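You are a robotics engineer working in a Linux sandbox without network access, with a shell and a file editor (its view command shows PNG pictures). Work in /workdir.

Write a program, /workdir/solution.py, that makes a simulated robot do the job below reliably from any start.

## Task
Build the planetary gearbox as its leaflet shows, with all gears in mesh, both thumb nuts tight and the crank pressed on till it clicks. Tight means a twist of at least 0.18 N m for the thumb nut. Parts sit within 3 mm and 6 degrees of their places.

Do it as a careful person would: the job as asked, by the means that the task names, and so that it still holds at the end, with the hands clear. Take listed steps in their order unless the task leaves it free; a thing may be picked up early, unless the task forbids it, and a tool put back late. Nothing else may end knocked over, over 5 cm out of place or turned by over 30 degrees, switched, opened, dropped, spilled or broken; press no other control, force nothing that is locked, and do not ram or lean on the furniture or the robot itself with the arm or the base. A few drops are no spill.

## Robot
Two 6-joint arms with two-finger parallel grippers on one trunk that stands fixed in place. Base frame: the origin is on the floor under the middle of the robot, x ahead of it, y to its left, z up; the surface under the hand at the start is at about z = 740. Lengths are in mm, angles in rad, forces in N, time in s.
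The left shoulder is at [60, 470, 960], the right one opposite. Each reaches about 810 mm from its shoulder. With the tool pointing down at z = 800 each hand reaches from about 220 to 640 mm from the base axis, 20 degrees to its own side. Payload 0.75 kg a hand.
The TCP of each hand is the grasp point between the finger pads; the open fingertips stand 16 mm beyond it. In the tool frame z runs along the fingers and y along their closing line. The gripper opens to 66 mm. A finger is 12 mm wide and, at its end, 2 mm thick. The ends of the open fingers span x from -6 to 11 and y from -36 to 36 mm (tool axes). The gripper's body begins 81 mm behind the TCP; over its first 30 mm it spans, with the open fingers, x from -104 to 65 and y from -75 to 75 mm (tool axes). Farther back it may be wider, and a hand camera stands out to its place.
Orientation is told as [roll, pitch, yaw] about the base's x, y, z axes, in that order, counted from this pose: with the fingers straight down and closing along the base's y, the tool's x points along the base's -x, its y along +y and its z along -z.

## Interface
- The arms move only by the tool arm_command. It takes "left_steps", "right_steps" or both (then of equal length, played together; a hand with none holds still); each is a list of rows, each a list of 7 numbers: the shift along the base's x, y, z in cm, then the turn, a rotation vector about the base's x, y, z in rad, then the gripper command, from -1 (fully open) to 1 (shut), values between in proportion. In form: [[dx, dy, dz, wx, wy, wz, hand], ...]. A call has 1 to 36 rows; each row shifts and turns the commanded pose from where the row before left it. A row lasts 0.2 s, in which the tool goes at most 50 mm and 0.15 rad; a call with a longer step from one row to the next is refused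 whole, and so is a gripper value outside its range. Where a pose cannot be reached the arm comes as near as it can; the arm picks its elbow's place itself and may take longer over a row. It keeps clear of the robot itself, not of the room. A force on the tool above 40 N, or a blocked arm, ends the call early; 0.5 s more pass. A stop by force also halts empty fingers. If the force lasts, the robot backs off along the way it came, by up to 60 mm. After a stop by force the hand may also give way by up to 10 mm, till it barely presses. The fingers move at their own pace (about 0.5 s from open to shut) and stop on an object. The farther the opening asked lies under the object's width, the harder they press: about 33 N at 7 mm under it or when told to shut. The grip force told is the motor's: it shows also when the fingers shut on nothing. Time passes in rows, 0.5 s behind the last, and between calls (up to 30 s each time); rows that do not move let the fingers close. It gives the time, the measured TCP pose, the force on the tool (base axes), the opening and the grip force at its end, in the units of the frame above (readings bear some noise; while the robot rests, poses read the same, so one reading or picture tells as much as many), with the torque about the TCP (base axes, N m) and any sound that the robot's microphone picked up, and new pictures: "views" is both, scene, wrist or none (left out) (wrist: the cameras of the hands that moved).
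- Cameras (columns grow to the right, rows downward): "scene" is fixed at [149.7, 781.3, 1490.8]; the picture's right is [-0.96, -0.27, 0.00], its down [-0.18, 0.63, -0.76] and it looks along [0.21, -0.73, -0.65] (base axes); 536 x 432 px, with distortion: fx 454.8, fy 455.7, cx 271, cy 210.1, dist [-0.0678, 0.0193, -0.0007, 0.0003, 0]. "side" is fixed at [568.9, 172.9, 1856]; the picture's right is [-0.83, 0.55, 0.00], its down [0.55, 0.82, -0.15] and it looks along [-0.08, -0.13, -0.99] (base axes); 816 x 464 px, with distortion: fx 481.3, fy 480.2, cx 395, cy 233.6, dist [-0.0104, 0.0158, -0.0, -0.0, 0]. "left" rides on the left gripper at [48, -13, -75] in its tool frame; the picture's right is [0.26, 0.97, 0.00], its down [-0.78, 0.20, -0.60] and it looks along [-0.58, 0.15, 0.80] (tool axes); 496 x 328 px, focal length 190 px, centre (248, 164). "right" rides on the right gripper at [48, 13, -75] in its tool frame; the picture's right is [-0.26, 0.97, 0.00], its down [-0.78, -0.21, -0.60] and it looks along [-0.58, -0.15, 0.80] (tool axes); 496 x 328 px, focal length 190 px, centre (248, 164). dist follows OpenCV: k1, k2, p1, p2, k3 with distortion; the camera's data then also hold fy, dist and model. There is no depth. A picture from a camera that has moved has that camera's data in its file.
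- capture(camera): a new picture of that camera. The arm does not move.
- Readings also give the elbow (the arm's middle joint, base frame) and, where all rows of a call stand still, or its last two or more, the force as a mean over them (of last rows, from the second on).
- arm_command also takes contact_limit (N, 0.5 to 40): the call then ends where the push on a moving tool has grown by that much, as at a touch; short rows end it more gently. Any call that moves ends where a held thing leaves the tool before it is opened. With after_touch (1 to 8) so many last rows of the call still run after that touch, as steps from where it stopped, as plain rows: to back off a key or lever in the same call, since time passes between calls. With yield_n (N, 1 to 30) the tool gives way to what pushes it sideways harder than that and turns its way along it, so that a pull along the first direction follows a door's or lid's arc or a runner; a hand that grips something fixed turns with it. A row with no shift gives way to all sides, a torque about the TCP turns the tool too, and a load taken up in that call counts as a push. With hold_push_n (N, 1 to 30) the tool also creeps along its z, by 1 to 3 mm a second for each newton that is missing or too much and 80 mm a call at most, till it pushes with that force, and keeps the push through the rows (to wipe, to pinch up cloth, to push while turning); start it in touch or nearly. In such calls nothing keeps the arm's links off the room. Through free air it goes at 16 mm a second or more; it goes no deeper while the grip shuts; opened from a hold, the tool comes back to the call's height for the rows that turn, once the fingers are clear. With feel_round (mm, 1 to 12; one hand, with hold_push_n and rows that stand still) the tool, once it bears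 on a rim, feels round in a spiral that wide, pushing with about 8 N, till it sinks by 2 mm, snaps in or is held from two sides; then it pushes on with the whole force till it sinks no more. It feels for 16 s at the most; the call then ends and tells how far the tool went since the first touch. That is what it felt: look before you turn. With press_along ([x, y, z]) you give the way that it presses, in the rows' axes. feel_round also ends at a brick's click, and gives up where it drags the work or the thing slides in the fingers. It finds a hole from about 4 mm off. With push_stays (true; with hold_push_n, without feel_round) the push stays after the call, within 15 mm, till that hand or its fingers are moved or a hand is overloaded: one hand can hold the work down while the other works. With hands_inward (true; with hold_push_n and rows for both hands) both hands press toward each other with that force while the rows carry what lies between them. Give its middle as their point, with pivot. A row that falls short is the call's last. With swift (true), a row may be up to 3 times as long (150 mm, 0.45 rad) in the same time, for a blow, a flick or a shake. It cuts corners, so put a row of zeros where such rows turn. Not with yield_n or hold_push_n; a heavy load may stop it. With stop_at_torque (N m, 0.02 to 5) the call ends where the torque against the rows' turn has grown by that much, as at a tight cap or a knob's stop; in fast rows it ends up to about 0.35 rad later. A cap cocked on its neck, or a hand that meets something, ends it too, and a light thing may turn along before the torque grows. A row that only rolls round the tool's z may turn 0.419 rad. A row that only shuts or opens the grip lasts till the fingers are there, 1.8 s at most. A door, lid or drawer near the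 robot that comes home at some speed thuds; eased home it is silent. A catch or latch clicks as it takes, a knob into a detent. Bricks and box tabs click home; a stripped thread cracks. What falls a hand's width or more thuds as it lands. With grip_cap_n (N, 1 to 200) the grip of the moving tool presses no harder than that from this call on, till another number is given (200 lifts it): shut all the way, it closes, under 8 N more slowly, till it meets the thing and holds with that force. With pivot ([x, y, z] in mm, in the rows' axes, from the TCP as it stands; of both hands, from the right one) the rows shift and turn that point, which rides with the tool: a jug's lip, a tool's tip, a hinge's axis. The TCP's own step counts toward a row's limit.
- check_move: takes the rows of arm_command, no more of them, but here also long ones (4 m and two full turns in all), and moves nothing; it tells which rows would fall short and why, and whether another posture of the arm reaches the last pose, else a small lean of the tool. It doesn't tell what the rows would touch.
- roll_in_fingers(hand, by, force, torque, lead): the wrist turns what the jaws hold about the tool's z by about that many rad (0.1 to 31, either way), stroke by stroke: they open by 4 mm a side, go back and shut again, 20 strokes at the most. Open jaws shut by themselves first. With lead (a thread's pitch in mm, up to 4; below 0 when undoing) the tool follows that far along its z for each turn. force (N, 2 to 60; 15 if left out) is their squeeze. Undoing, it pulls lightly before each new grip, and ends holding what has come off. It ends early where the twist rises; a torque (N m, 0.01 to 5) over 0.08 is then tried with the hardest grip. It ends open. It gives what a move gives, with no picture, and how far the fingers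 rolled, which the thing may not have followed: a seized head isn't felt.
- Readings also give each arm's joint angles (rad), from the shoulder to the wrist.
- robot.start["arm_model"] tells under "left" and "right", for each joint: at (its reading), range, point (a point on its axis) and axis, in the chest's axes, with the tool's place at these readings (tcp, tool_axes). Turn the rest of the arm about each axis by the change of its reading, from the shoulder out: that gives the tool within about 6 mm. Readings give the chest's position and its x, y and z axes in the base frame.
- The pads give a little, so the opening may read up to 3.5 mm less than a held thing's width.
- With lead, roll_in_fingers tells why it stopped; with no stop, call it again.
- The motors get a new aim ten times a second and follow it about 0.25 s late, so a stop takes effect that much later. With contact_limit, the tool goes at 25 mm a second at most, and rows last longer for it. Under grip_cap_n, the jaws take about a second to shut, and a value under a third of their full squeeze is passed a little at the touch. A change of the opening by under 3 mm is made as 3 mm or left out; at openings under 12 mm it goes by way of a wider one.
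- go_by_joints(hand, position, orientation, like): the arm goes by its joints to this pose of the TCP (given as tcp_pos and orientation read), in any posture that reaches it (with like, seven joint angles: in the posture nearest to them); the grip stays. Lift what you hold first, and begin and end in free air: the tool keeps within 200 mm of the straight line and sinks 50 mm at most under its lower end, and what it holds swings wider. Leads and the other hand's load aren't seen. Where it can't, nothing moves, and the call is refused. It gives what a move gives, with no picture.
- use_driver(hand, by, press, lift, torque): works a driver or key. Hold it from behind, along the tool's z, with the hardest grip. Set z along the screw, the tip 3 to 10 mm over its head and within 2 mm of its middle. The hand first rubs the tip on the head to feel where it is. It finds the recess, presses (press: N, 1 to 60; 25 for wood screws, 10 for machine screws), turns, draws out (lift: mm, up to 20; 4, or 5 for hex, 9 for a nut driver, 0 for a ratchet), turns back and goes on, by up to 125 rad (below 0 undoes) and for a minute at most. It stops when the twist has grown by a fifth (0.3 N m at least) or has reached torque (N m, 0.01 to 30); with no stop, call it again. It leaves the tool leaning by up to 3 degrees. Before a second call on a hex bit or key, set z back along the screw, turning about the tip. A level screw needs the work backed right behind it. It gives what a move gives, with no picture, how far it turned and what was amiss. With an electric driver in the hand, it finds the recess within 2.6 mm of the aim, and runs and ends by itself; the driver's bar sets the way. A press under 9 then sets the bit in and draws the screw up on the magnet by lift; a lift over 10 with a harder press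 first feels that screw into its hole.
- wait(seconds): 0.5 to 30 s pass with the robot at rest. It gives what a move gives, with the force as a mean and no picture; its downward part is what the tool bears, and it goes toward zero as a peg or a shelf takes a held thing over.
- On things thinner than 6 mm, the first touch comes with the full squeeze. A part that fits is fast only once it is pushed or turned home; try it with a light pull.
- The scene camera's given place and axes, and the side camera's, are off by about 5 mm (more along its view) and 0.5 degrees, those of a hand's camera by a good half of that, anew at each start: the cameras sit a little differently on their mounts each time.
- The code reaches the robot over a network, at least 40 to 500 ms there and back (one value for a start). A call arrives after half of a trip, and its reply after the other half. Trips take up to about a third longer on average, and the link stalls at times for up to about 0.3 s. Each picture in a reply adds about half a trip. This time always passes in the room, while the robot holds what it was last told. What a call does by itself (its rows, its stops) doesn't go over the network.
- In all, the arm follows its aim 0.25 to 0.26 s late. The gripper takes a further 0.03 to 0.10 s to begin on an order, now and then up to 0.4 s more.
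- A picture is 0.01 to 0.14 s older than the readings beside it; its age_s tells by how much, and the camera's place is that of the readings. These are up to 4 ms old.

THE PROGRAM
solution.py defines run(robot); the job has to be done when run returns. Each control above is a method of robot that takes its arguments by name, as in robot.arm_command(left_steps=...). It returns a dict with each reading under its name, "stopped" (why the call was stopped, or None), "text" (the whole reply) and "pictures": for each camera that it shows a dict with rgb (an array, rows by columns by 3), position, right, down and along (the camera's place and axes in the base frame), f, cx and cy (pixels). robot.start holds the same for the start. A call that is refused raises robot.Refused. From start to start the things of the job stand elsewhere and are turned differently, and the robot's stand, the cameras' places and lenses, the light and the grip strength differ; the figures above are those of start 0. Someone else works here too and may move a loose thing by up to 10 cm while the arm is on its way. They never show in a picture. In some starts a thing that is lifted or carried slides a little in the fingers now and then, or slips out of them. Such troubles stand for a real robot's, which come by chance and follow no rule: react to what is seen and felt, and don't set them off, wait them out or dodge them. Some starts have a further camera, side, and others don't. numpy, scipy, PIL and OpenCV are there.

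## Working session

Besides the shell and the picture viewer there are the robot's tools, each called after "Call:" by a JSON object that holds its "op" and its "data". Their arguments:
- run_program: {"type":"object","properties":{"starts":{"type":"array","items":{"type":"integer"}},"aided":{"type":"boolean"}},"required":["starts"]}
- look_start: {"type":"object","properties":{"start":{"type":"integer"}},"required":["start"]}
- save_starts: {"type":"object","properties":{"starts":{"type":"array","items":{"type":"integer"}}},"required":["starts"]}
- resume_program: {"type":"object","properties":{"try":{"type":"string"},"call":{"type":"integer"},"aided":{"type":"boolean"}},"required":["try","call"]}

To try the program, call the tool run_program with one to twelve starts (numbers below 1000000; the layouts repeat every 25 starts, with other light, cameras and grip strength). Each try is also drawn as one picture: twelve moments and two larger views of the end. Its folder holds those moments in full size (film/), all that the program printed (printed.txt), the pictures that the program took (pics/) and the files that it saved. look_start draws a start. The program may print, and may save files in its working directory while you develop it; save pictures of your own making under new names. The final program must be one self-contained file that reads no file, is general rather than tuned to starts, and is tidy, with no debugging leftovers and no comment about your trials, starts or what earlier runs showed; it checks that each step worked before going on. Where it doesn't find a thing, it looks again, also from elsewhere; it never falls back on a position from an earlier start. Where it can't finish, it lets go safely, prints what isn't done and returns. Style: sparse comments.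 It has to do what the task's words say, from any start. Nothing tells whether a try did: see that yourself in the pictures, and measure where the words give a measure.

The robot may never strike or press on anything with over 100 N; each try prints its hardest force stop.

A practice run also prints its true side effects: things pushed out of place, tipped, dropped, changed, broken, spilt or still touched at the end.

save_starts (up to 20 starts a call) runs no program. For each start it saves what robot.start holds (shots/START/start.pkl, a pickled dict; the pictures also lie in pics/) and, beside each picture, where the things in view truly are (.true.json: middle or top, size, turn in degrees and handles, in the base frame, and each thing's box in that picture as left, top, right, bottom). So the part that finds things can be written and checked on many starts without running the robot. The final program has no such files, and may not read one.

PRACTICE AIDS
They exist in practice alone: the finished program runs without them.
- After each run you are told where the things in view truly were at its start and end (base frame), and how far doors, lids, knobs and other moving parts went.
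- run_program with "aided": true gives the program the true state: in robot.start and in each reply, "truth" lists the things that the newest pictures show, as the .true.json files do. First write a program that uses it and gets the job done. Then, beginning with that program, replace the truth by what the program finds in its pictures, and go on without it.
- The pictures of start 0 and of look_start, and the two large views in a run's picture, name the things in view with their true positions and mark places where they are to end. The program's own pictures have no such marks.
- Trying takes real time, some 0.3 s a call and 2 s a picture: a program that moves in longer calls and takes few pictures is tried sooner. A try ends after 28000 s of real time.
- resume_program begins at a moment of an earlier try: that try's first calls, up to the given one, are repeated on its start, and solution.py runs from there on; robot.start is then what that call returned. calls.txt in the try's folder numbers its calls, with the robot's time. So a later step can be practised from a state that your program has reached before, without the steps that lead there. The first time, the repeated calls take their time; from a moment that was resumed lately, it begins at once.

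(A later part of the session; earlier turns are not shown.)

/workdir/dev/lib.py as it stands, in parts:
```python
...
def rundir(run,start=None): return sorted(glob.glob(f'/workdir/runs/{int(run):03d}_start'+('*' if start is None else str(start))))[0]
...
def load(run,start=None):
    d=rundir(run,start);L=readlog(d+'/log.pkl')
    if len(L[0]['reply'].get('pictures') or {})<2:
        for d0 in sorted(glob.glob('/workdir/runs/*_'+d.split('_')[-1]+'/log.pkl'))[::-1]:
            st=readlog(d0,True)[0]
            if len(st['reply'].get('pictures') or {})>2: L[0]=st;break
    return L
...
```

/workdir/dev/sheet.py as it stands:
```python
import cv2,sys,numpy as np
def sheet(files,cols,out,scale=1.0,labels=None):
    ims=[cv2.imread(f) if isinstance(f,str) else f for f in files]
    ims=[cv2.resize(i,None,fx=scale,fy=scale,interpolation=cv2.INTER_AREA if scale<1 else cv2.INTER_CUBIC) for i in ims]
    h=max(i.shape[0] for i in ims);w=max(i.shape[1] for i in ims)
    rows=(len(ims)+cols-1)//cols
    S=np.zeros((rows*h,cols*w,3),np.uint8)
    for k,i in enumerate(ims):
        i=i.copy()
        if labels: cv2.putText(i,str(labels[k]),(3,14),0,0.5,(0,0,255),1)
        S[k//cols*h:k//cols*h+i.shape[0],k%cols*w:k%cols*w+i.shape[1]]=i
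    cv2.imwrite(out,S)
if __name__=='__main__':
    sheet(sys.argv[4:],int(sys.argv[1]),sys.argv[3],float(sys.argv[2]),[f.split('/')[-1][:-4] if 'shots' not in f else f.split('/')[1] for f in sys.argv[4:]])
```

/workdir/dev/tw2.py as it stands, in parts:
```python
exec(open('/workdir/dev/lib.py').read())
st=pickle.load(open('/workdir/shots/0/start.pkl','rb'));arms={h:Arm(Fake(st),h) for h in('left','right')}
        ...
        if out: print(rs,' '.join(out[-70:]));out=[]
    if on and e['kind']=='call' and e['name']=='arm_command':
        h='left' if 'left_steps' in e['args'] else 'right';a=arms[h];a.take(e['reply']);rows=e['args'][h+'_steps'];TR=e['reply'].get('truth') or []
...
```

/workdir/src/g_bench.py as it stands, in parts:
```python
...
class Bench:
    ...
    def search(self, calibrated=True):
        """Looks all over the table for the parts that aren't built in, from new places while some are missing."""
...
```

Call:
{"op": "run_program", "data": {"starts": [6,10,11,12,13,14,22,24], "aided": true}}

```text
start 6: the program ran to its end; ended at 1627 s after 981 calls; force stops 0; side effects: none; picture: runs/035_start6/film.png
truly, at the start (base frame, mm): gearbox base middle [469.0, 34.0, 786.0], turned 11.0 degrees; thrust bearing middle [603.0, 61.0, 744.0], turned 5.0 degrees; pulley carrier middle [398.0, -134.0, 755.0], turned 174.0 degrees; geared carrier middle [613.0, -68.0, 756.0], turned 177.0 degrees; ring gear middle [535.0, 243.0, 750.0], turned -112.0 degrees; ring gear middle [358.0, 308.0, 750.0], turned 59.0 degrees; planet gear middle [598.0, -213.0, 747.0], turned 159.0 degrees; planet gear middle [487.0, -387.0, 747.0], turned 42.0 degrees; planet gear middle [416.0, -298.0, 747.0], turned -13.0 degrees; planet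 gear middle [484.0, -310.0, 747.0], turned -107.0 degrees; planet gear middle [325.0, -45.0, 747.0], turned -59.0 degrees; planet gear middle [313.0, -275.0, 747.0], turned -115.0 degrees; sun gear middle [286.0, -141.0, 758.0], turned -179.0 degrees; bridge bar middle [299.0, 74.0, 744.0], turned 61.0 degrees; thumb nut middle [542.0, 425.0, 747.0], turned -100.0 degrees; thumb nut middle [386.0, 150.0, 747.0], turned 92.0 degrees
truly, at the end (base frame, mm): gearbox base middle [357.0, 8.0, 786.0], turned 24.0 degrees; thrust bearing middle [358.0, 8.0, 754.0], turned 1.0 degrees; pulley carrier middle [351.0, 5.0, 774.0], turned -158.0 degrees; geared carrier middle [351.0, 6.0, 792.0], turned -163.0 degrees; ring gear middle [358.0, 8.0, 781.0], turned -156.0 degrees; ring gear middle [358.0, 8.0, 801.0], turned 24.0 degrees; planet gear middle [380.0, -13.0, 803.0], turned -95.0 degrees; planet gear middle [365.0, 37.0, 803.0], turned 114.0 degrees; planet gear middle [382.0, -10.0, 783.0], turned -166.0 degrees; planet gear middle [330.0, -3.0, 783.0], turned -78.0 degrees; planet gear middle [329.0, -1.0, 803.0], turned -155.0 degrees; sun gear middle [358.0, 8.0, 814.0], turned 174.0 degrees; bridge bar middle [358.0, 7.0, 815.0], turned -156.0 degrees; thumb nut middle [542.0, 425.0, 747.0], turned -100.0 degrees; thumb nut middle [378.0, 64.0, 762.0], turned -34.0 degrees; hand crank middle [506.0, -170.0, 750.0], turned -20.0 degrees
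[449] slid ring [-0.  -0.1 -0.1] [ 0.4 -0.1 -2.3] | [464] feel ring | [599] feel planet | [705] feel nut | [706] STOP stopped in row 1 (left hand): the force on the tool changed by as much as was asked; the commanded pose now lies on the row's line | [708] slid nut [-0.9  0.3  3.4] [ -1.5 -13.9  -0.1] | [739] stands nut -1.5 [404.0, 45.0, 826.0] yaw 93.0 tilt 0 z [819.0, 833.0] | [753] TROUBLE the nut wasn't gripped | [808] TROUBLE the nut wasn't gripped | [864] TROUBLE the nut wasn't gripped | [921] TROUBLE the nut wasn't gripped | [979] TROUBLE the nut wasn't gripped | FAILED at tightening a nut: the nut wasn't gripped

start 10: the program ran to its end; ended at 2045 s after 1260 calls; force stops 0; side effects: none; picture: runs/035_start10/film.png
truly, at the start (base frame, mm): gearbox base middle [484.0, -113.0, 786.0], turned -112.0 degrees; thrust bearing middle [646.0, -181.0, 744.0], turned -25.0 degrees; pulley carrier middle [422.0, -352.0, 755.0], turned 173.0 degrees; geared carrier middle [319.0, -258.0, 756.0], turned -41.0 degrees; ring gear middle [575.0, 127.0, 750.0], turned -96.0 degrees; ring gear middle [389.0, 129.0, 750.0], turned -128.0 degrees; planet gear middle [680.0, -370.0, 747.0], turned 4.0 degrees; planet gear middle [661.0, -468.0, 747.0], turned 4.0 degrees; planet gear middle [644.0, -65.0, 747.0], turned -90.0 degrees; planet gear middle [381.0, -463.0, 747.0], turned -178.0 degrees; planet gear middle [285.0, -356.0, 747.0], turned -144.0 degrees; planet gear middle [540.0, -470.0, 747.0], turned -38.0 degrees; sun gear middle [350.0, -393.0, 758.0], turned -97.0 degrees; bridge bar middle [367.0, -107.0, 744.0], turned -92.0 degrees; thumb nut middle [309.0, 250.0, 747.0], turned 22.0 degrees; thumb nut middle [591.0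, 255.0, 747.0], turned 21.0 degrees
truly, at the end (base frame, mm): gearbox base middle [345.0, 5.0, 786.0], turned -132.0 degrees; thrust bearing middle [345.0, 6.0, 754.0], turned -78.0 degrees; pulley carrier middle [338.0, 3.0, 774.0], turned -162.0 degrees; geared carrier middle [350.0, 0.0, 792.0], turned -39.0 degrees; ring gear middle [345.0, 6.0, 801.0], turned -132.0 degrees; ring gear middle [345.0, 5.0, 781.0], turned -132.0 degrees; planet gear middle [317.0, -6.0, 803.0], turned 22.0 degrees; planet gear middle [349.0, 34.0, 803.0], turned 79.0 degrees; planet gear middle [367.0, -15.0, 803.0], turned 35.0 degrees; planet gear middle [367.0, -15.0, 783.0], turned -29.0 degrees; planet gear middle [351.0, 35.0, 783.0], turned -91.0 degrees; planet gear middle [316.0, -4.0, 783.0], turned -28.0 degrees; sun gear middle [345.0, 6.0, 814.0], turned -77.0 degrees; bridge bar middle [345.0, 5.0, 815.0], turned -132.0 degrees; thumb nut middle [387.0, 51.0, 826.0], turned -37.0 degrees; thumb nut middle [303.0, -41.0, 826.0], turned -74.0 degrees
. ] | [101] STOP stopped in row 5 (left hand): the held thing left the tool; the commanded pose is now the measured one | [101] TROUBLE the left arm was stopped on its way: stopped in row 5 (left hand): the held thing left the tool; the commanded pose is now the measured one | [154] slid ring [-2.7 -0.4  1.9] [ 1.1 -1.1 -3.6] | [225] feel bearing | [254] feel green | [352] stands planet -3.9 [325.0, -14.0, 783.0] yaw -25.0 tilt 0 z [776.0, 790.0] | [389] stands planet -4.8 [377.0, -22.0, 783.0] yaw -28.0 tilt 0 z [776.0, 790.0] | [464] feel red | [506] STOP stopped in row 9 (left hand): the held thing left the tool; the commanded pose is now the measured one | [506] TROUBLE the left arm was stopped on its way: stopped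 in row 9 (left hand): the held thing left the tool; the commanded pose is now the measured one | [796] feel sun | [814] feel sun | [1256] heard snap [-1.9 -2.3 21.4] | DONE

start 11: the program ran to its end; ended at 710 s after 336 calls; force stops 0; side effects: none; picture: runs/035_start11/film.png
truly, at the start (base frame, mm): gearbox base middle [554.0, 56.0, 786.0], turned 32.0 degrees; thrust bearing middle [430.0, -152.0, 744.0], turned -105.0 degrees; pulley carrier middle [568.0, -250.0, 755.0], turned 147.0 degrees; geared carrier middle [304.0, -303.0, 756.0], turned -87.0 degrees; ring gear middle [540.0, 322.0, 750.0], turned 71.0 degrees; ring gear middle [365.0, 288.0, 750.0], turned 72.0 degrees; planet gear middle [310.0, -94.0, 747.0], turned 106.0 degrees; planet gear middle [413.0, -386.0, 747.0], turned 69.0 degrees; planet gear middle [586.0, -141.0, 747.0], turned -120.0 degrees; planet gear middle [439.0, -81.0, 747.0], turned 100.0 degrees; planet gear middle [546.0, -337.0, 747.0], turned 11.0 degrees; planet gear middle [381.0, -231.0, 747.0], turned 23.0 degrees; sun gear middle [340.0, -158.0, 758.0], turned 89.0 degrees; bridge bar middle [339.0, 114.0, 744.0], turned -44.0 degrees; thumb nut middle [522.0, 175.0, 747.0], turned -81.0 degrees; thumb nut middle [378.0, 414.0, 747.0], turned -114.0 degrees
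truly, at the end (base frame, mm): gearbox base middle [346.0, 6.0, 786.0], turned 21.0 degrees; thrust bearing middle [346.0, 6.0, 754.0], turned -104.0 degrees; pulley carrier middle [339.0, 3.0, 774.0], turned -155.0 degrees; geared carrier middle [304.0, -303.0, 756.0], turned -87.0 degrees; ring gear middle [540.0, 322.0, 750.0], turned 71.0 degrees; ring gear middle [355.0, -18.0, 778.0], turned -125.0 degrees; planet gear middle [304.0, -218.0, 747.0], turned 106.0 degrees; planet gear middle [348.0, 36.0, 783.0], turned 108.0 degrees; planet gear middle [586.0, -141.0, 747.0], turned -120.0 degrees; planet gear middle [439.0, -81.0, 747.0], turned 100.0 degrees; planet gear middle [546.0, -337.0, 747.0], turned 11.0 degrees; planet gear middle [370.0, -12.0, 783.0], turned -111.0 degrees; sun gear middle [340.0, -158.0, 758.0], turned 89.0 degrees; bridge bar middle [360.0, 139.0, 744.0], turned 16.0 degrees; thumb nut middle [522.0, 175.0, 747.0], turned -81.0 degrees; thumb nut middle [378.0, 414.0, 747.0], turned -114.0 degrees
[197] feel green | [226] feel ring | [228] slid ring [-0.2  0.1 -0.5] [-0.4 -1.2  3.2] | [322] feel planet | [326] TROUBLE the base isn't where it was | [328] TROUBLE the base isn't where it was | [329] heard thud [ -5.8 -11.9  -4.2] | [330] TROUBLE the base isn't where it was | [332] TROUBLE the base isn't where it was | [334] TROUBLE the base isn't where it was | FAILED at the planet: the base isn't where it was

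start 12: the program ran to its end; ended at 2462 s after 1443 calls; force stops 0; side effects: none; picture: runs/035_start12/film.png
truly, at the start (base frame, mm): gearbox base middle [600.0, 101.0, 786.0], turned 1.0 degrees; thrust bearing middle [503.0, -72.0, 744.0], turned -177.0 degrees; pulley carrier middle [585.0, -187.0, 755.0], turned -34.0 degrees; geared carrier middle [331.0, 51.0, 756.0], turned 97.0 degrees; ring gear middle [560.0, 379.0, 750.0], turned -179.0 degrees; ring gear middle [449.0, 245.0, 750.0], turned -1.0 degrees; planet gear middle [542.0, -285.0, 747.0], turned -37.0 degrees; planet gear middle [613.0, -280.0, 747.0], turned 127.0 degrees; planet gear middle [587.0, -40.0, 747.0], turned -99.0 degrees; planet gear middle [459.0, -189.0, 747.0], turned -51.0 degrees; planet gear middle [351.0, -69.0, 747.0], turned -115.0 degrees; planet gear middle [419.0, -326.0, 747.0], turned 38.0 degrees; sun gear middle [341.0, -265.0, 758.0], turned -86.0 degrees; bridge bar middle [426.0, 53.0, 744.0], turned -73.0 degrees; thumb nut middle [387.0, 487.0, 747.0], turned -59.0 degrees; thumb nut middle [455.0, 421.0, 747.0], turned -138.0 degrees
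truly, at the end (base frame, mm): gearbox base middle [371.0, -3.0, 786.0], turned 29.0 degrees; thrust bearing middle [371.0, -3.0, 754.0], turned -2.0 degrees; pulley carrier middle [372.0, 3.0, 774.0], turned 88.0 degrees; geared carrier middle [369.0, 3.0, 792.0], turned 110.0 degrees; ring gear middle [372.0, -3.0, 781.0], turned -151.0 degrees; ring gear middle [372.0, -3.0, 801.0], turned -151.0 degrees; planet gear middle [353.0, -26.0, 803.0], turned 3.0 degrees; planet gear middle [401.0, -8.0, 803.0], turned 91.0 degrees; planet gear middle [361.0, 24.0, 803.0], turned -177.0 degrees; planet gear middle [373.0, 26.0, 783.0], turned -160.0 degrees; planet gear middle [397.0, -20.0, 783.0], turned -10.0 degrees; planet gear middle [345.0, -17.0, 783.0], turned 49.0 degrees; sun gear middle [371.0, -3.0, 814.0], turned -37.0 degrees; bridge bar middle [372.0, -3.0, 815.0], turned 29.0 degrees; thumb nut middle [317.0, -33.0, 826.0], turned -156.0 degrees; thumb nut middle [425.0, 27.0, 826.0], turned 163.0 degrees
een wasn't gripped | [369] slid ring [-0.7  0.4 -0.5] [-0.4  0.2  2.3] | [455] feel planet | [512] STOP stopped in row 10 (left hand): the held thing left the tool; the commanded pose is now the measured one | [512] TROUBLE the left arm was stopped on its way: stopped in row 10 (left hand): the held thing left the tool; the commanded pose is now the measured one | [601] STOP stopped in row 8 (left hand): the held thing left the tool; the commanded pose is now the measured one | [601] TROUBLE the left arm was stopped on its way: stopped in row 8 (left hand): the held thing left the tool; the commanded pose is now the measured one | [698] slid ring [-1.9  0.1 -6.1] [3.1 2.4 1.7] | [863] feel planet | [902] feel sun | [924] TROUBLE the bridge wasn't gripped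 | [992] feel bridge | [994] slid bridge [-0.8  0.2 -0.6] [-0.2 -6.5  0.5] | [1046] feel nut | [1438] heard snap [ 0.1 -0.7 22.1] | DONE

start 13: the program ran to its end; ended at 956 s after 532 calls; force stops 0; side effects: none; picture: runs/035_start13/film.png
truly, at the start (base frame, mm): gearbox base middle [413.0, 14.0, 786.0], turned 82.0 degrees; thrust bearing middle [542.0, -314.0, 744.0], turned 108.0 degrees; pulley carrier middle [587.0, -77.0, 755.0], turned -160.0 degrees; geared carrier middle [647.0, -373.0, 756.0], turned 57.0 degrees; ring gear middle [533.0, 231.0, 750.0], turned -115.0 degrees; ring gear middle [356.0, 192.0, 750.0], turned -10.0 degrees; planet gear middle [572.0, -260.0, 747.0], turned 17.0 degrees; planet gear middle [406.0, -216.0, 747.0], turned -60.0 degrees; planet gear middle [380.0, -352.0, 747.0], turned 99.0 degrees; planet gear middle [338.0, -183.0, 747.0], turned -160.0 degrees; planet gear middle [473.0, -159.0, 747.0], turned -129.0 degrees; planet gear middle [313.0, -265.0, 747.0], turned -156.0 degrees; sun gear middle [586.0, -189.0, 758.0], turned 72.0 degrees; bridge bar middle [307.0, 22.0, 744.0], turned -86.0 degrees; thumb nut middle [612.0, 24.0, 747.0], turned 153.0 degrees; thumb nut middle [347.0, 371.0, 747.0], turned -120.0 degrees
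truly, at the end (base frame, mm): gearbox base middle [346.0, 11.0, 786.0], turned 51.0 degrees; thrust bearing middle [346.0, 11.0, 755.0], turned 160.0 degrees; pulley carrier middle [339.0, 9.0, 774.0], turned -160.0 degrees; geared carrier middle [647.0, -373.0, 756.0], turned 57.0 degrees; ring gear middle [533.0, 231.0, 750.0], turned -115.0 degrees; ring gear middle [356.0, 192.0, 750.0], turned -10.0 degrees; planet gear middle [572.0, -260.0, 747.0], turned 17.0 degrees; planet gear middle [406.0, -216.0, 747.0], turned -60.0 degrees; planet gear middle [380.0, -352.0, 747.0], turned 99.0 degrees; planet gear middle [338.0, -183.0, 747.0], turned -160.0 degrees; planet gear middle [473.0, -159.0, 747.0], turned -129.0 degrees; planet gear middle [313.0, -265.0, 747.0], turned -156.0 degrees; sun gear middle [586.0, -189.0, 758.0], turned 72.0 degrees; bridge bar middle [231.0, 89.0, 744.0], turned -118.0 degrees; thumb nut middle [612.0, 24.0, 747.0], turned 153.0 degrees; thumb nut middle [347.0, 371.0, 747.0], turned -120.0 degrees
[62] heard thud [ 0.4 -1.2 -3.3] | [213] TROUBLE the ring wasn't gripped | [255] STOP stopped in row 9 (right hand): the arm was blocked (hand on the other arm); the commanded pose is now the measured one | [255] TROUBLE the right arm was stopped on its way: stopped in row 9 (right hand): the arm was blocked (hand on the other arm); the commanded pose is now the measured one | [344] TROUBLE the ring isn't where it was | [479] search 16 ['bridge'] | [526] TROUBLE the ring wasn't gripped | [529] TROUBLE the base isn't where it was | FAILED at the ring: the base isn't where it was

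start 14: the program ran to its end; ended at 2151 s after 1132 calls; force stops 0; side effects: none; picture: runs/035_start14/film.png
truly, at the start (base frame, mm): gearbox base middle [558.0, -30.0, 786.0], turned 124.0 degrees; thrust bearing middle [466.0, -232.0, 744.0], turned 67.0 degrees; pulley carrier middle [544.0, -204.0, 755.0], turned 49.0 degrees; geared carrier middle [288.0, -14.0, 756.0], turned 134.0 degrees; ring gear middle [550.0, 182.0, 750.0], turned -88.0 degrees; ring gear middle [367.0, 166.0, 750.0], turned 6.0 degrees; planet gear middle [329.0, -243.0, 747.0], turned -105.0 degrees; planet gear middle [426.0, -346.0, 747.0], turned -101.0 degrees; planet gear middle [483.0, -306.0, 747.0], turned 106.0 degrees; planet gear middle [729.0, -318.0, 747.0], turned 6.0 degrees; planet gear middle [309.0, -376.0, 747.0], turned 61.0 degrees; planet gear middle [426.0, -400.0, 747.0], turned 2.0 degrees; sun gear middle [408.0, -169.0, 758.0], turned -158.0 degrees; bridge bar middle [396.0, -3.0, 744.0], turned 90.0 degrees; thumb nut middle [412.0, 267.0, 747.0], turned -61.0 degrees; thumb nut middle [594.0, 288.0, 747.0], turned 158.0 degrees
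truly, at the end (base frame, mm): gearbox base middle [340.0, 7.0, 786.0], turned -158.0 degrees; thrust bearing middle [340.0, 7.0, 754.0], turned 79.0 degrees; pulley carrier middle [341.0, 13.0, 774.0], turned 81.0 degrees; geared carrier middle [342.0, 13.0, 792.0], turned 75.0 degrees; ring gear middle [341.0, 7.0, 781.0], turned -158.0 degrees; ring gear middle [341.0, 7.0, 801.0], turned 22.0 degrees; planet gear middle [363.0, -12.0, 783.0], turned -168.0 degrees; planet gear middle [311.0, -1.0, 803.0], turned -68.0 degrees; planet gear middle [361.0, -14.0, 803.0], turned 81.0 degrees; planet gear middle [348.0, 36.0, 803.0], turned 111.0 degrees; planet gear middle [345.0, 37.0, 783.0], turned -140.0 degrees; sun gear middle [341.0, 7.0, 814.0], turned -155.0 degrees; bridge bar middle [341.0, 7.0, 815.0], turned 22.0 degrees; thumb nut middle [398.0, 30.0, 826.0], turned -149.0 degrees; thumb nut middle [283.0, -17.0, 826.0], turned 48.0 degrees; hand crank middle [350.0, 19.0, 837.0], turned 53.0 degrees
[140] feel bearing | [172] feel green | [216] TROUBLE the planet isn't where it was | [535] feel planet | [619] feel sun | [658] feel bridge | [660] slid bridge [1.6 0.1 0.3] [0.1 9.1 0.1] | [673] feel bridge | [694] feel bridge | [1128] heard snap [ 2.4  4.8 24. ] | DONE

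start 22: the program ran to its end; ended at 2135 s after 1251 calls; force stops 0; side effects: none; picture: runs/035_start22/film.png
truly, at the start (base frame, mm): gearbox base middle [523.0, -102.0, 786.0], turned 78.0 degrees; thrust bearing middle [401.0, -251.0, 744.0], turned -135.0 degrees; pulley carrier middle [637.0, -304.0, 755.0], turned 104.0 degrees; geared carrier middle [483.0, -259.0, 756.0], turned 61.0 degrees; ring gear middle [607.0, 174.0, 750.0], turned -91.0 degrees; ring gear middle [398.0, 122.0, 750.0], turned 0.0 degrees; planet gear middle [714.0, -474.0, 747.0], turned -53.0 degrees; planet gear middle [427.0, -459.0, 747.0], turned 48.0 degrees; planet gear middle [392.0, -339.0, 747.0], turned 119.0 degrees; planet gear middle [339.0, -438.0, 747.0], turned 19.0 degrees; planet gear middle [650.0, -160.0, 747.0], turned -159.0 degrees; planet gear middle [362.0, -191.0, 747.0], turned -86.0 degrees; sun gear middle [733.0, -291.0, 758.0], turned -85.0 degrees; bridge bar middle [374.0, -51.0, 744.0], turned -90.0 degrees; thumb nut middle [622.0, 287.0, 747.0], turned -60.0 degrees; thumb nut middle [505.0, 270.0, 747.0], turned 82.0 degrees
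truly, at the end (base frame, mm): gearbox base middle [363.0, 2.0, 786.0], turned 45.0 degrees; thrust bearing middle [362.0, 2.0, 754.0], turned -114.0 degrees; pulley carrier middle [356.0, 0.0, 774.0], turned -162.0 degrees; geared carrier middle [363.0, 9.0, 792.0], turned 86.0 degrees; ring gear middle [363.0, 2.0, 801.0], turned -135.0 degrees; ring gear middle [363.0, 2.0, 781.0], turned 45.0 degrees; planet gear middle [336.0, -12.0, 803.0], turned -25.0 degrees; planet gear middle [384.0, -18.0, 783.0], turned -6.0 degrees; planet gear middle [369.0, 31.0, 783.0], turned -37.0 degrees; planet gear middle [387.0, -15.0, 803.0], turned 155.0 degrees; planet gear middle [364.0, 32.0, 803.0], turned -85.0 degrees; planet gear middle [334.0, -7.0, 783.0], turned -126.0 degrees; sun gear middle [363.0, 2.0, 814.0], turned -58.0 degrees; bridge bar middle [363.0, 2.0, 815.0], turned -135.0 degrees; thumb nut middle [319.0, -42.0, 826.0], turned -123.0 degrees; thumb nut middle [407.0, 45.0, 826.0], turned 0.0 degrees
[117] TROUBLE the bearing isn't where it was | [278] feel green | [352] feel planet | [427] feel planet | [570] slid planet [-3.6 -0.4 -1.6] [ 0.  -1.   0.2] | [610] feel planet | [722] feel sun | [726] stands sun -3.0 [370.0, -5.0, 814.0] yaw -49.0 tilt 0 z [796.0, 832.0] | [759] feel bridge | [761] slid bridge [ 1.  -0.3 -0.4] [-0.5  9.3 -0.3] | [1247] heard snap [ 0.1 -0.2 22.2] | DONE

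start 24: the program ran to its end; ended at 3321 s after 1810 calls; force stops 0; side effects: none; picture: runs/035_start24/film.png
truly, at the start (base frame, mm): gearbox base middle [617.0, 36.0, 786.0], turned 168.0 degrees; thrust bearing middle [424.0, -60.0, 744.0], turned 24.0 degrees; pulley carrier middle [756.0, -325.0, 755.0], turned -53.0 degrees; geared carrier middle [474.0, -154.0, 756.0], turned 9.0 degrees; ring gear middle [646.0, 209.0, 750.0], turned 24.0 degrees; ring gear middle [461.0, 202.0, 750.0], turned -4.0 degrees; planet gear middle [691.0, -169.0, 747.0], turned -167.0 degrees; planet gear middle [358.0, -91.0, 747.0], turned -120.0 degrees; planet gear middle [490.0, -334.0, 747.0], turned -67.0 degrees; planet gear middle [567.0, -284.0, 747.0], turned -101.0 degrees; planet gear middle [546.0, -96.0, 747.0], turned -167.0 degrees; planet gear middle [483.0, 64.0, 747.0], turned 73.0 degrees; sun gear middle [314.0, -162.0, 758.0], turned 93.0 degrees; bridge bar middle [374.0, 46.0, 744.0], turned 142.0 degrees; thumb nut middle [652.0, 375.0, 747.0], turned -136.0 degrees; thumb nut middle [520.0, 383.0, 747.0], turned 174.0 degrees
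truly, at the end (base frame, mm): gearbox base middle [420.0, -69.0, 786.0], turned -136.0 degrees; thrust bearing middle [421.0, -69.0, 755.0], turned 43.0 degrees; pulley carrier middle [426.0, -72.0, 774.0], turned -27.0 degrees; geared carrier middle [474.0, -154.0, 756.0], turned 9.0 degrees; ring gear middle [424.0, -74.0, 781.0], turned 37.0 degrees; ring gear middle [461.0, 202.0, 750.0], turned -4.0 degrees; planet gear middle [691.0, -169.0, 747.0], turned -167.0 degrees; planet gear middle [443.0, -86.0, 790.0], turned 150.0 degrees; planet gear middle [395.0, -85.0, 783.0], turned -4.0 degrees; planet gear middle [567.0, -284.0, 747.0], turned -101.0 degrees; planet gear middle [546.0, -96.0, 747.0], turned -167.0 degrees; planet gear middle [445.0, -53.0, 785.0], turned -13.0 degrees; sun gear middle [314.0, -162.0, 758.0], turned 93.0 degrees; bridge bar middle [504.0, 312.0, 744.0], turned 161.0 degrees; thumb nut middle [652.0, 375.0, 747.0], turned -136.0 degrees; thumb nut middle [520.0, 383.0, 747.0], turned 174.0 degrees
3.6 -0.1  3.3] [ -0.2 -22.1  -9.2] | [1119] stands planet 21.2 [380.0, 29.0, 792.0] yaw -132.0 tilt 35 z [773.0, 810.0] | [1127] slid planet [ 2.  -0.2  0.1] [  3.8 -31.3   5.7] | [1141] slid planet [0.1 0.2 0.9] [  1.  -12.5   1.8] | [1148] TROUBLE the base isn't where it was | [1295] STOP stopped in row 7 (left hand): the arm was blocked (hand on the other arm); the commanded pose is now the measured one | [1295] TROUBLE the left arm was stopped on its way: stopped in row 7 (left hand): the arm was blocked (hand on the other arm); the commanded pose is now the measured one | [1432] search 16 ['planet'] | [1461] TROUBLE the planet wasn't gripped | [1604] search 15 ['planet', 'bridge'] | [1631] TROUBLE the planet wasn't gripped | [1805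] search 12 ['planet', 'ring', 'red', 'bridge', 'nut'] | [1807] TROUBLE the planet isn't where it was | FAILED at the planet: the planet isn't where it was
```

```bash
cd /workdir; for s in 13 11; do echo "== $s"; grep -v "STEP\|leaflet" runs/035_start$s/notes.txt | cut -c1-140 | head -34; done
```

```text
== 13
[49] search 17 []
[57] pick bridge left lean 0 at [307.8  19.5 740.6] w 34.8 cost 1.2
[60] lower bridge short 120.1 miss [ 1.3 -4.7] F [-1.3 -0.3 -1.5]
[62] heard thud [ 0.4 -1.2 -3.3]
[63] put [200.   83.3 740. ]
[86] pick base left lean 0 at [414.1  12.7 740. ] w 9.5 cost 1.3
[109] pick bearing right lean 0 at [ 541.7 -315.6  740. ] w 22.7 cost 1.1
[136] lower bearing short -0.4 miss [-0.3  0.2] F [-3.4 -7.5  7.2]
[136] inserted bearing [ 0.  -0.4 -0.4]
[140] stands bearing 5.2 [346.0, 11.0, 755.0] yaw 160.0 tilt 0 z [750.0, 759.0]
[149] pick green right lean -22 at [594.4 -76.  740.9] w 8.6 cost 3.9
[154] lower green short 0.1 miss [-2.2 -1.7] F [-0.2 -1.1  8.4]
[157] put [425.  -81.7 740. ]
[166] pick green right lean 0 at [425.8 -81.6 740.6] w 52.1 cost 1.5
[188] lower green short 0.2 miss [-0.7  0.3] F [ 0.2 -1.   9.7]
[188] inserted green [ 0.2 -0.8  0.2]
[192] stands green 0.2 [339.0, 9.0, 774.0] yaw -160.0 tilt 0 z [759.0, 789.0]
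[213] TROUBLE the ring wasn't gripped
[255] STOP stopped in row 9 (right hand): the arm was blocked (hand on the other arm); the commanded pose is now the measured one
[255] TROUBLE the right arm was stopped on its way: stopped in row 9 (right hand): the arm was blocked (hand on the other arm); the commande
[341] search 17 []
[344] TROUBLE the ring isn't where it was
[479] search 16 ['bridge']
[526] TROUBLE the ring wasn't gripped
[529] TROUBLE the base isn't where it was
[529] TROUBLE the base isn't where it was
== 11
[49] search 17 []
[56] pick crank right lean 0 at [397.8 -22.  753.3] w 11.2 cost 1.7
[61] lower crank short -0.1 miss [0.6 0.1] F [-7.3 -5.3  6.7]
[64] put [ 495.  -173.9  752. ]
[76] pick bridge left lean 0 at [338.5 114.5 740.2] w 34.8 cost 1.0
[81] lower bridge short -0.5 miss [0.7 0.1] F [-2.7  3.5  9.6]
[84] put [360.  141.1 740. ]
[94] pick planet right lean 0 at [308.1 -92.6 741. ] w 31.8 cost 1.0
[99] lower planet short 0.3 miss [-0.2 -0.2] F [-4.3 -5.1 13.6]
[102] put [ 300.  -218.9  740. ]
[116] pick base left lean -22 at [553.8  54.3 740.2] w 9.4 cost 2.7
[142] pick bearing right lean 0 at [ 428.2 -152.1  740. ] w 21.4 cost 1.0
[170] lower bearing short -0.6 miss [-0.2 -0.3] F [-1.  -1.6  6.9]
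[170] inserted bearing [ 0.2  0.2 -0.6]
[174] stands bearing 3.5 [345.0, 5.0, 755.0] yaw -104.0 tilt 0 z [750.0, 759.0]
[185] pick green right lean 0 at [ 570.4 -256.3  740.4] w 51.9 cost 1.7
[196] lower green short 43.9 miss [-1.1 -0.8] F [-0.1  0.2  9.5]
[197] STOP stopped in row 5 (right hand): it sank and bears again, or is held from two sides; the commanded pose is now the measured one
[197] feel ['the right tool went since the first touch: [0.3, -0.5, -44.3]'] False
[197] inserted green [ 1.7  0.1 -0.4]
[201] stands green -0.7 [340.0, 3.0, 774.0] yaw -158.0 tilt 0 z [759.0, 789.0]
[213] pick ring left lean 0 at [365.5 287.8 740.5] w 10.8 cost 3.2
[225] lower ring short 58.2 miss [-0.6 -0. ] F [-1.3  3.5 10.9]
[226] STOP stopped in row 5 (left hand): it sank and bears again, or is held from two sides; the commanded pose is now the measured one
[226] feel ['the left tool went since the first touch: [0.1, 0.0, -12.7]'] False
[228] slid ring [-0.2  0.1 -0.5] [-0.4 -1.2  3.2]
[248] lower ring short -0.2 miss [-0.8 -0.1] F [-0.9  2.5  8.4]
[248] inserted ring [ 0.7 -0.2 -0.2]
[252] stands ring 0.3 [346.0, 6.0, 781.0] yaw 21.0 tilt 0 z [771.0, 791.0]
[264] pick planet right lean 0 at [ 377.4 -231.3  740.4] w 32.1 cost 1.0
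[282] lower planet short -1.7 miss [ 0.4 -0.1] F [-0.6 -0.6  2.3]
[282] inserted planet [-0.4  0.2  3.8]
[286] stands planet -1.4 [369.0, -12.0, 783.0] yaw -54.0 tilt 0 z [776.0, 790.0]
[297] pick planet right lean 0 at [ 408.2 -386.7  740.1] w 32.1 cost 1.1
```

```bash
cd /workdir; cat dev/seg.py; python3 dev/seg.py 35:13 58 63 | cut -c1-220;  python3 dev/seg.py 35:13 200 218 ring| cut -c1-220; python3 dev/seg.py 35:13 250 256 | cut -c1-220
```

```text
exec(open('/workdir/dev/fits.py').read().split("if __name__")[0])
# python3 dev/seg.py RUN:START A B [name]: calls, misses, truth
L=load(*sys.argv[1].split(':'));a,b=int(sys.argv[2]),int(sys.argv[3]);name=sys.argv[4] if len(sys.argv)>4 else None
np.set_printoptions(precision=1)
n=0
for e in L:
    if e['kind']=='call': n=e['n']
    if not a<=n<=b: continue
    if e['kind']=='call':
        r=e['reply']
        if e['name']=='capture':
            T=[t for t in r.get('truth') or [] if NAMES.get(t['name'])==name]
            print(n,'look',[(t['centre'],t['yaw'],t['tilt']) for t in T][:6])
        else:
            h='left' if 'left_steps' in e['args'] else 'right'
            print(n,h[0],r[h+'_tcp_pos'],'F',r[h+'_ft_force'],'w',r[h+'_gripper_width'],(r['stopped'] or '')[30:70],r.get('heard') or '')
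    elif e['kind']=='go': print('     miss',e['miss'],'q1 %.3f'%e['q'][1])
    elif e['kind']=='fit' and e['who'] in('sight','<listcomp>') and e['eye'] is not None: print('     ',e['parts'][0][0],'%.2f %.2f'%(e['score'],e['share']),(e['eye']@e['T'])[:3,3])
    elif e['kind']=='note': print('  >>',e['text'][:110])
58 l [199.9, 83.7, 848.3] F [1.1, -0.1, 2.2] w 34.8  
     miss [ 1.2 -0.  66.4] q1 0.375
59 look []
60 l [196.8, 87.9, 877.3] F [-1.3, -0.3, -1.5] w 34.8  
     miss [-1.3  4.7 37. ] q1 0.324
  >> [60] lower bridge short 120.1 miss [ 1.3 -4.7] F [-1.3 -0.3 -1.5]
61 l [196.1, 87.9, 915.4] F [0.2, 0.7, -3.9] w 34.8  
62 l [196.4, 87.5, 916.4] F [0.4, -1.2, -3.3] w 50.0  thud
  >> [62] heard thud [ 0.4 -1.2 -3.3]
63 l [198.6, 81.0, 1006.6] F [-0.1, 0.6, -2.4] w 50.0  
     miss [ 2.8 -6.4 45.2] q1 0.222
  >> [63] put [200.   83.3 740. ]
200 l [373.8, 239.4, 792.1] F [-4.3, 2.1, 2.7] w 25.9  
     miss [-4.3  3.2  8.8] q1 0.443
201 l [376.0, 238.2, 789.7] F [-4.1, 1.0, 2.0] w 25.9  
     miss [-2.2  1.9  6.4] q1 0.449
202 look [([533.0, 231.0, 750.0], -115.0, 0), ([356.0, 192.0, 750.0], -10.0, 0)]
      ring 0.67 0.47 [357.3 190.6 740.1]
      ring 0.67 0.47 [357.4 190.6 740.1]
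203 l [378.6, 237.0, 774.0] F [-0.4, -0.4, 1.9] w 25.9  
     miss [-0.2  0.5  7.1] q1 0.487
204 l [374.6, 240.2, 784.6] F [-0.1, -0.2, -2.7] w 25.9  
     miss [-3.7  4.2 17.8] q1 0.467
205 l [375.2, 239.1, 795.6] F [3.0, -2.7, -3.2] w 25.9  
     miss [-3.1  3.3 28.7] q1 0.441
206 l [377.2, 237.4, 791.8] F [1.6, -0.6, 1.1] w 25.9  
     miss [-1.3  1.3 25. ] q1 0.444
207 l [378.0, 236.3, 784.2] F [-1.7, 1.4, 1.0] w 25.9  
     miss [-0.7  0.  17.3] q1 0.463
208 l [378.2, 237.5, 778.4] F [-2.2, 0.9, 1.4] w 25.9  
     miss [-0.5  1.1 11.5] q1 0.477
209 look [([533.0, 231.0, 750.0], -115.0, 0), ([356.0, 192.0, 750.0], -10.0, 0)]
      ring 0.72 0.43 [357.6 190.8 740.1]
      ring 0.72 0.43 [357.6 190.8 740.1]
210 l [377.8, 238.5, 777.6] F [-3.1, 1.6, 0.8] w 0.0  
211 l [376.0, 239.9, 783.7] F [0.9, -1.6, -3.7] w 0.0  
212 l [377.3, 239.1, 784.8] F [1.9, -2.1, -2.6] w 25.1  
213 l [385.4, 231.8, 845.1] F [0.4, -1.2, -2.9] w 25.1  
     miss [ 8.8 -6.5 15.4] q1 0.350
  >> [213] TROUBLE the ring wasn't gripped
214 l [345.8, -0.0, 999.8] F [-5.9, 9.1, -3.4] w 65.9  
     miss [  6.8 -15.2  18.2] q1 0.830
215 look [([533.0, 231.0, 750.0], -115.0, 0), ([356.0, 192.0, 750.0], -10.0, 0)]
216 l [346.3, -1.2, 1010.8] F [-1.8, 2.6, 0.6] w 65.9  
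     miss [  84.8 -440.8   78.2] q1 0.913
217 look [([533.0, 231.0, 750.0], -115.0, 0), ([356.0, 192.0, 750.0], -10.0, 0)]
218 l [346.2, -1.2, 1011.1] F [-1.3, 1.8, 0.5] w 65.9  
     miss [ -16.5 -443.    78.5] q1 0.916
250 look []
251 r [467.0, -63.4, 930.3] F [-8.4, -7.7, -1.5] w 65.9  
     miss [-0.7  1.1  0.6] q1 0.929
252 look []
253 r [377.6, -71.6, 928.9] F [4.3, 0.6, -1.4] w 65.9  
     miss [11.  -7.  -0.6] q1 0.565
254 look []
255 r [331.4, -93.9, 928.6] F [-4.0, -4.7, -1.1] w 65.9  the arm was blocked (hand on the other  
  >> [255] STOP stopped in row 9 (right hand): the arm was blocked (hand on the other arm); the commanded pose is n
     miss [ 65.  -29.9  -0.8] q1 0.396
  >> [255] TROUBLE the right arm was stopped on its way: stopped in row 9 (right hand): the arm was blocked (hand o
256 r [340.9, -70.9, 937.0] F [-4.1, -6.8, -2.1] w 65.9  
     miss [ -4.  -82.1 -40.8] q1 0.476
```

```bash
cd /workdir; cat > dev/txt.py <<'EOF'
exec(open('/workdir/dev/lib.py').read())
import re
f=open(rundir(*sys.argv[1].split(':'))+'/log.pkl','rb');N=set(map(int,sys.argv[2:]))
while N:
    e=pickle.load(f)
    if e['kind']=='call' and e['n'] in N:
        N.remove(e['n']);r=e['reply'];print(e['n'],[k for k in r if not re.match('left_|right_|chest|truth|pictures|text|t$',k)],[l[:400] for l in r['text'].split('\n') if not re.match(r'left_|right_|chest|t:|truth',l)],{k:(len(v) if 'steps' in k else v) for k,v in e['args'].items()},[r[h+'_joint angles'] for h in('left','right') if h+'_steps' in e['args']])
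EOF
python3 dev/txt.py 35:13 58 60 61 214 216 218; cat > dev/odd.py <<'EOF'
exec(open('/workdir/dev/lib.py').read())
import re,collections
for rs in sys.argv[1:]:
  f=open(rundir(*rs.split(':'))+'/log.pkl','rb');C=collections.defaultdict(list)
  while True:
    try: e=pickle.load(f)
    except EOFError: break
    if e['kind']=='call' and e['name']=='arm_command':
        for l in e['reply']['text'].split('\n'):
            if not re.match(r'left_|right_|chest|t:|truth',l): C[re.sub(r'-?[\d.]+','#',l)[:150]].append(e['n'])
  print(rs,{k:(len(v),v[:6]) for k,v in C.items() if re.search('short|reach|clear|near|limit',k)})
EOF
python3 dev/odd.py 35:13 35:24 35:6 35:12 35:10 35:22 | cut -c1-900
```

```text
58 ['stopped', 'left hand out of reach, approached as far as the arm can', "left joints allow a turn about the tool's z of"] ["left hand out of reach, approached as far as the arm can: row 14 (row 14: the arm would meet the robot's body; short by 18.0 mm and 0.0 rad)", "left joints allow a turn about the tool's z of: [2.618, 0.0]"] {'left_steps': 18} [[1.201, 0.377, 0.0, 1.792, 0.058, 0.986, -0.297]]
60 ['stopped', "left joints allow a turn about the tool's z of"] ["left joints allow a turn about the tool's z of: [2.618, -3.316]"] {'left_steps': 6} [[1.201, 0.326, 0.0, 1.761, 0.063, 1.093, -0.293]]
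61 ['stopped', "left joints allow a turn about the tool's z of"] ["left joints allow a turn about the tool's z of: [2.618, -3.316]"] {'left_steps': 3} [[1.201, 0.281, 0.0, 1.691, 0.061, 1.225, -0.29]]
214 ['stopped', "left joints allow a turn about the tool's z of"] ["left joints allow a turn about the tool's z of: [3.84, -2.094]"] {'left_steps': 14} [[0.998, 0.833, 0.0, 0.466, 0.079, 1.847, 0.853]]
216 ['stopped', 'left hand out of reach, approached as far as the arm can', "left joints allow a turn about the tool's z of"] ['left hand out of reach, approached as far as the arm can: row 1 (row 1: the arm is stretched; short by 30.0 mm and 0.017 rad)', "left joints allow a turn about the tool's z of: [3.84, -2.094]"] {'left_steps': 19} [[0.998, 0.925, 0.0, 0.246, 0.082, 1.972, 0.866]]
218 ['stopped', 'left hand out of reach, approached as far as the arm can', "left joints allow a turn about the tool's z of"] ['left hand out of reach, approached as far as the arm can: row 1 (row 1: the arm is stretched; short by 44.0 mm and 0.0 rad)', "left joints allow a turn about the tool's z of: [3.84, -2.094]"] {'left_steps': 27} [[0.998, 0.927, 0.0, 0.241, 0.082, 1.974, 0.866]]
35:13 {"left hand out of reach, approached as far as the arm can: row # (row #: the arm would meet the robot's body; short by # mm and # rad)": (1, [58]), 'left hand out of reach, approached as far as the arm can: row # (row #: the arm is stretched; short by # mm and # rad)': (56, [216, 218, 220, 222, 224, 226]), 'right hand out of reach, approached as far as the arm can: row # (row #: the arm would meet the other arm; short by # mm and # rad)': (1, [256]), 'left hand out of reach, approached as far as the arm can: row # (row #: joint # at its end (# is at the shoulder); short by # mm and # rad)': (58, [411, 433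, 436, 438, 440, 442]), 'left hand out of reach, approached as far as the arm can: row # (row #: joint #, # at its end (# is at the shoulder); short by # mm and # rad)': (1, [494])}
35:24 {'left hand out of reach, approached as far as the arm can: row # (row #: joint # at its end (# is at the shoulder); short by # mm and # rad)': (119, [1143, 1144, 1145, 1146, 1147, 1149]), 'left hand out of reach, approached as far as the arm can: row # (row #: joint #, # at its end (# is at the shoulder); short by # mm and # rad)': (6, [1161, 1566, 1567, 1569, 1570, 1643]), 'left hand out of reach, approached as far as the arm can: row # (row #: the arm is stretched; short by # mm and # rad)': (64, [1183, 1186, 1188, 1189, 1215, 1218]), 'right hand out of reach, approached as far as the arm can: row # (row #: the arm would meet the other arm; short by # mm and # rad)': (2, [1204, 1206]), 'right hand out of reach, approached as far as the arm can: row # (row #: the arm is stretched; short by # mm and # rad)': (150, [1208, 1210, 1243, 1245, 1247, 1249]), 'left hand out of reach, app
35:6 {}
35:12 {}
35:10 {}
35:22 {}
```

```bash
cd /workdir; for s in 24; do echo "== $s"; grep -v "leaflet\|inserted" runs/035_start$s/notes.txt | cut -c1-130 | sed 's/stopped in row//; s/the right tool went since the first touch//' | awk 'NR>=20' | head -90; done
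```

```text
== 24
[200] stands bearing 1.0 [373.0, 0.0, 755.0] yaw 23.0 tilt 0 z [750.0, 759.0]
[200] STEP 3 the green
[212] pick green right lean 35 at [ 754.3 -315.7  740.7] w 8.7 cost 5.7
[217] lower green short -0.6 miss [-0.9  0.2] F [-0.6 -2.6  9.5]
[220] put [ 397.5 -270.7  740. ]
[230] pick green right lean 0 at [ 402.5 -268.1  740.3] w 52.4 cost 1.4
[261] lower green short 18.2 miss [ 0.4 -1.4] F [-2.8 -1.   1.8]
[262] feel [': [-3.5, 0.2, 0.0]'] True
[263] STOP  1 (right hand): the force on the tool changed by as much as was asked; the commanded pose now lies on th
[284] lower green short -0.3 miss [ 0.5 -1.4] F [-2.  -1.6  5.9]
[288] stands green -0.5 [374.0, -4.0, 774.0] yaw -39.0 tilt 0 z [759.0, 789.0]
[288] STEP 4 the ring
[301] pick ring left lean 0 at [645.  213.2 739.6] w 10.9 cost 4.6
[318] slid ring [-0.1  0.2 -0. ] [-0.5  0.8  2.1]
[326] lower ring short 51.5 miss [-1.4  1.7] F [-1.1  0.6  7.5]
[327] STOP  5 (left hand): it sank and bears again, or is held from two sides; the commanded pose is now the measure
[327] feel ['the left tool went since the first touch: [3.4, -0.4, -48.6]'] False
[331] stands ring -0.2 [369.0, -6.0, 781.0] yaw 15.0 tilt 0 z [771.0, 791.0]
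[331] STEP 5 the planet
[345] pick planet right lean 0 at [ 491.1 -331.6  740.4] w 32.2 cost 1.0
[363] lower planet short 5.9 miss [ 0.1 -1.2] F [-0.1 -1.4 11.8]
[364] feel [': [0.9, -5.1, 0.2]'] True
[365] STOP  1 (right hand): the force on the tool changed by as much as was asked; the commanded pose now lies on th
[394] lower planet short -2.2 miss [ 0.1 -0.4] F [-0.3 -0.8  1.5]
[398] stands planet -1.3 [340.0, -16.0, 783.0] yaw -62.0 tilt 0 z [776.0, 790.0]
[398] STEP 6 the planet
[415] pick planet right lean 0 at [ 383.2 -120.8  740.2] w 32.2 cost 1.1
[445] lower planet short 7.7 miss [-1.4 -1. ] F [-1.9 -2.5  9.1]
[446] feel [': [-1.5, 0.1, 0.0]'] True
[447] STOP  1 (right hand): the force on the tool changed by as much as was asked; the commanded pose now lies on th
[475] lower planet short 7.3 miss [-1.3 -1.8] F [0.2 0.2 7.8]
[476] feel [': [-0.3, -1.4, -0.1]'] True
[477] STOP  1 (right hand): the force on the tool changed by as much as was asked; the commanded pose now lies on th
[506] lower planet short 7.3 miss [-1.4 -2.4] F [-1.6 -2.3 10.9]
[507] feel [': [-0.9, 2.3, -0.2]'] True
[508] STOP  1 (right hand): the force on the tool changed by as much as was asked; the commanded pose now lies on th
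[537] lower planet short 5.7 miss [-1.  -0.4] F [-1.  -2.6  9.1]
[538] feel [': [-1.6, -4.3, -0.2]'] True
[539] STOP  1 (right hand): the force on the tool changed by as much as was asked; the commanded pose now lies on th
[539] TROUBLE the planet doesn't go in
[544] lower planet short -0.3 miss [-0.2 -0.2] F [-5.  -5.6  9.4]
[547] put [ 383.2 -120.8  740.2]
[591] search 17 []
[603] pick planet right lean 0 at [ 385.9 -119.9  739.8] w 32.2 cost 1.2
[624] lower planet short 2.8 miss [-1.9 -1.2] F [-0.1 -1.   7.5]
[625] feel [': [-0.7, -3.3, -0.4]'] True
[626] STOP  2 (right hand): the force on the tool changed by as much as was asked; the commanded pose now lies on th
[641] lower planet short 7.0 miss [-1.  -0.5] F [-2.9 -2.9  7.3]
[642] feel [': [-0.6, -0.7, -0.1]'] True
[643] STOP  1 (right hand): the force on the tool changed by as much as was asked; the commanded pose now lies on th
[668] lower planet short 7.1 miss [-1.  -1.7] F [-1.7 -2.6  8. ]
[669] feel [': [-0.6, -1.9, -0.1]'] True
[670] STOP  1 (right hand): the force on the tool changed by as much as was asked; the commanded pose now lies on th
[696] lower planet short 3.1 miss [-0.7 -0.9] F [0.9 1.2 8.6]
[697] feel [': [-0.2, -2.8, -0.1]'] True
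[698] STOP  1 (right hand): the force on the tool changed by as much as was asked; the commanded pose now lies on th
[698] TROUBLE the planet doesn't go in
[703] lower planet short 0.0 miss [ 0.  -1.3] F [-5.8 -4.9 10. ]
[706] put [ 385.9 -119.9  739.8]
[750] search 17 []
[760] pick planet right lean 0 at [ 389.  -118.5  740. ] w 32.2 cost 1.2
[778] lower planet short 3.7 miss [-1.2 -1.7] F [-5.5 -7.9  8.4]
[779] feel [': [0.5, -0.2, -1.0]'] True
[780] STOP  1 (right hand): the force on the tool changed by as much as was asked; the commanded pose now lies on th
[810] lower planet short 3.3 miss [-0.4 -0.8] F [-1.8 -3.3 12.4]
[811] feel [': [-0.1, -0.5, 0.2]'] True
[812] STOP  1 (right hand): the force on the tool changed by as much as was asked; the commanded pose now lies on th
[838] lower planet short 2.9 miss [-0.9 -0.5] F [-2.8 -5.6  8.5]
[839] feel [': [-0.3, -2.6, -0.1]'] True
[840] STOP  1 (right hand): the force on the tool changed by as much as was asked; the commanded pose now lies on th
[864] lower planet short 2.9 miss [-1.6 -1.1] F [1.4 0.3 5.1]
[865] feel [': [-0.7, -3.1, -0.3]'] True
[866] STOP  1 (right hand): the force on the tool changed by as much as was asked; the commanded pose now lies on th
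[866] TROUBLE the planet doesn't go in
[871] lower planet short -0.2 miss [-0.6  0.3] F [-4.2 -3.9  7.3]
[874] put [ 389.  -118.5  740. ]
[918] search 17 []
[930] pick planet right lean 0 at [ 392.6 -119.8  740.1] w 32.2 cost 1.2
[948] lower planet short 2.7 miss [-1.6 -0.6] F [-5.2 -8.1  4.1]
[949] feel [': [0.3, -0.3, -0.5]'] True
[950] STOP  1 (right hand): the force on the tool changed by as much as was asked; the commanded pose now lies on th
[978] lower planet short 5.7 miss [-0.8 -0.5] F [-1.5 -3.2  9. ]
[979] feel [': [-1.5, 1.8, -0.2]'] True
[980] STOP  1 (right hand): the force on the tool changed by as much as was asked; the commanded pose now lies on th
[1005] lower planet short 2.4 miss [-2.4 -3.2] F [3.  3.9 7.1]
[1009] stands planet -3.6 [403.0, -10.0, 791.0] yaw 163.0 tilt 30 z [776.0, 806.0]
[1009] STEP 7 the planet
[1021] pick planet left lean 0 at [367.5 135.6 740.5] w 32.2 cost 1.0
[1045] lower planet short 4.7 miss [-0.5  0.9] F [-3.   2.1 10.1]
[1046] feel ['the left tool went since the first touch: [6.3, -0.5, -0.1]'] True
```

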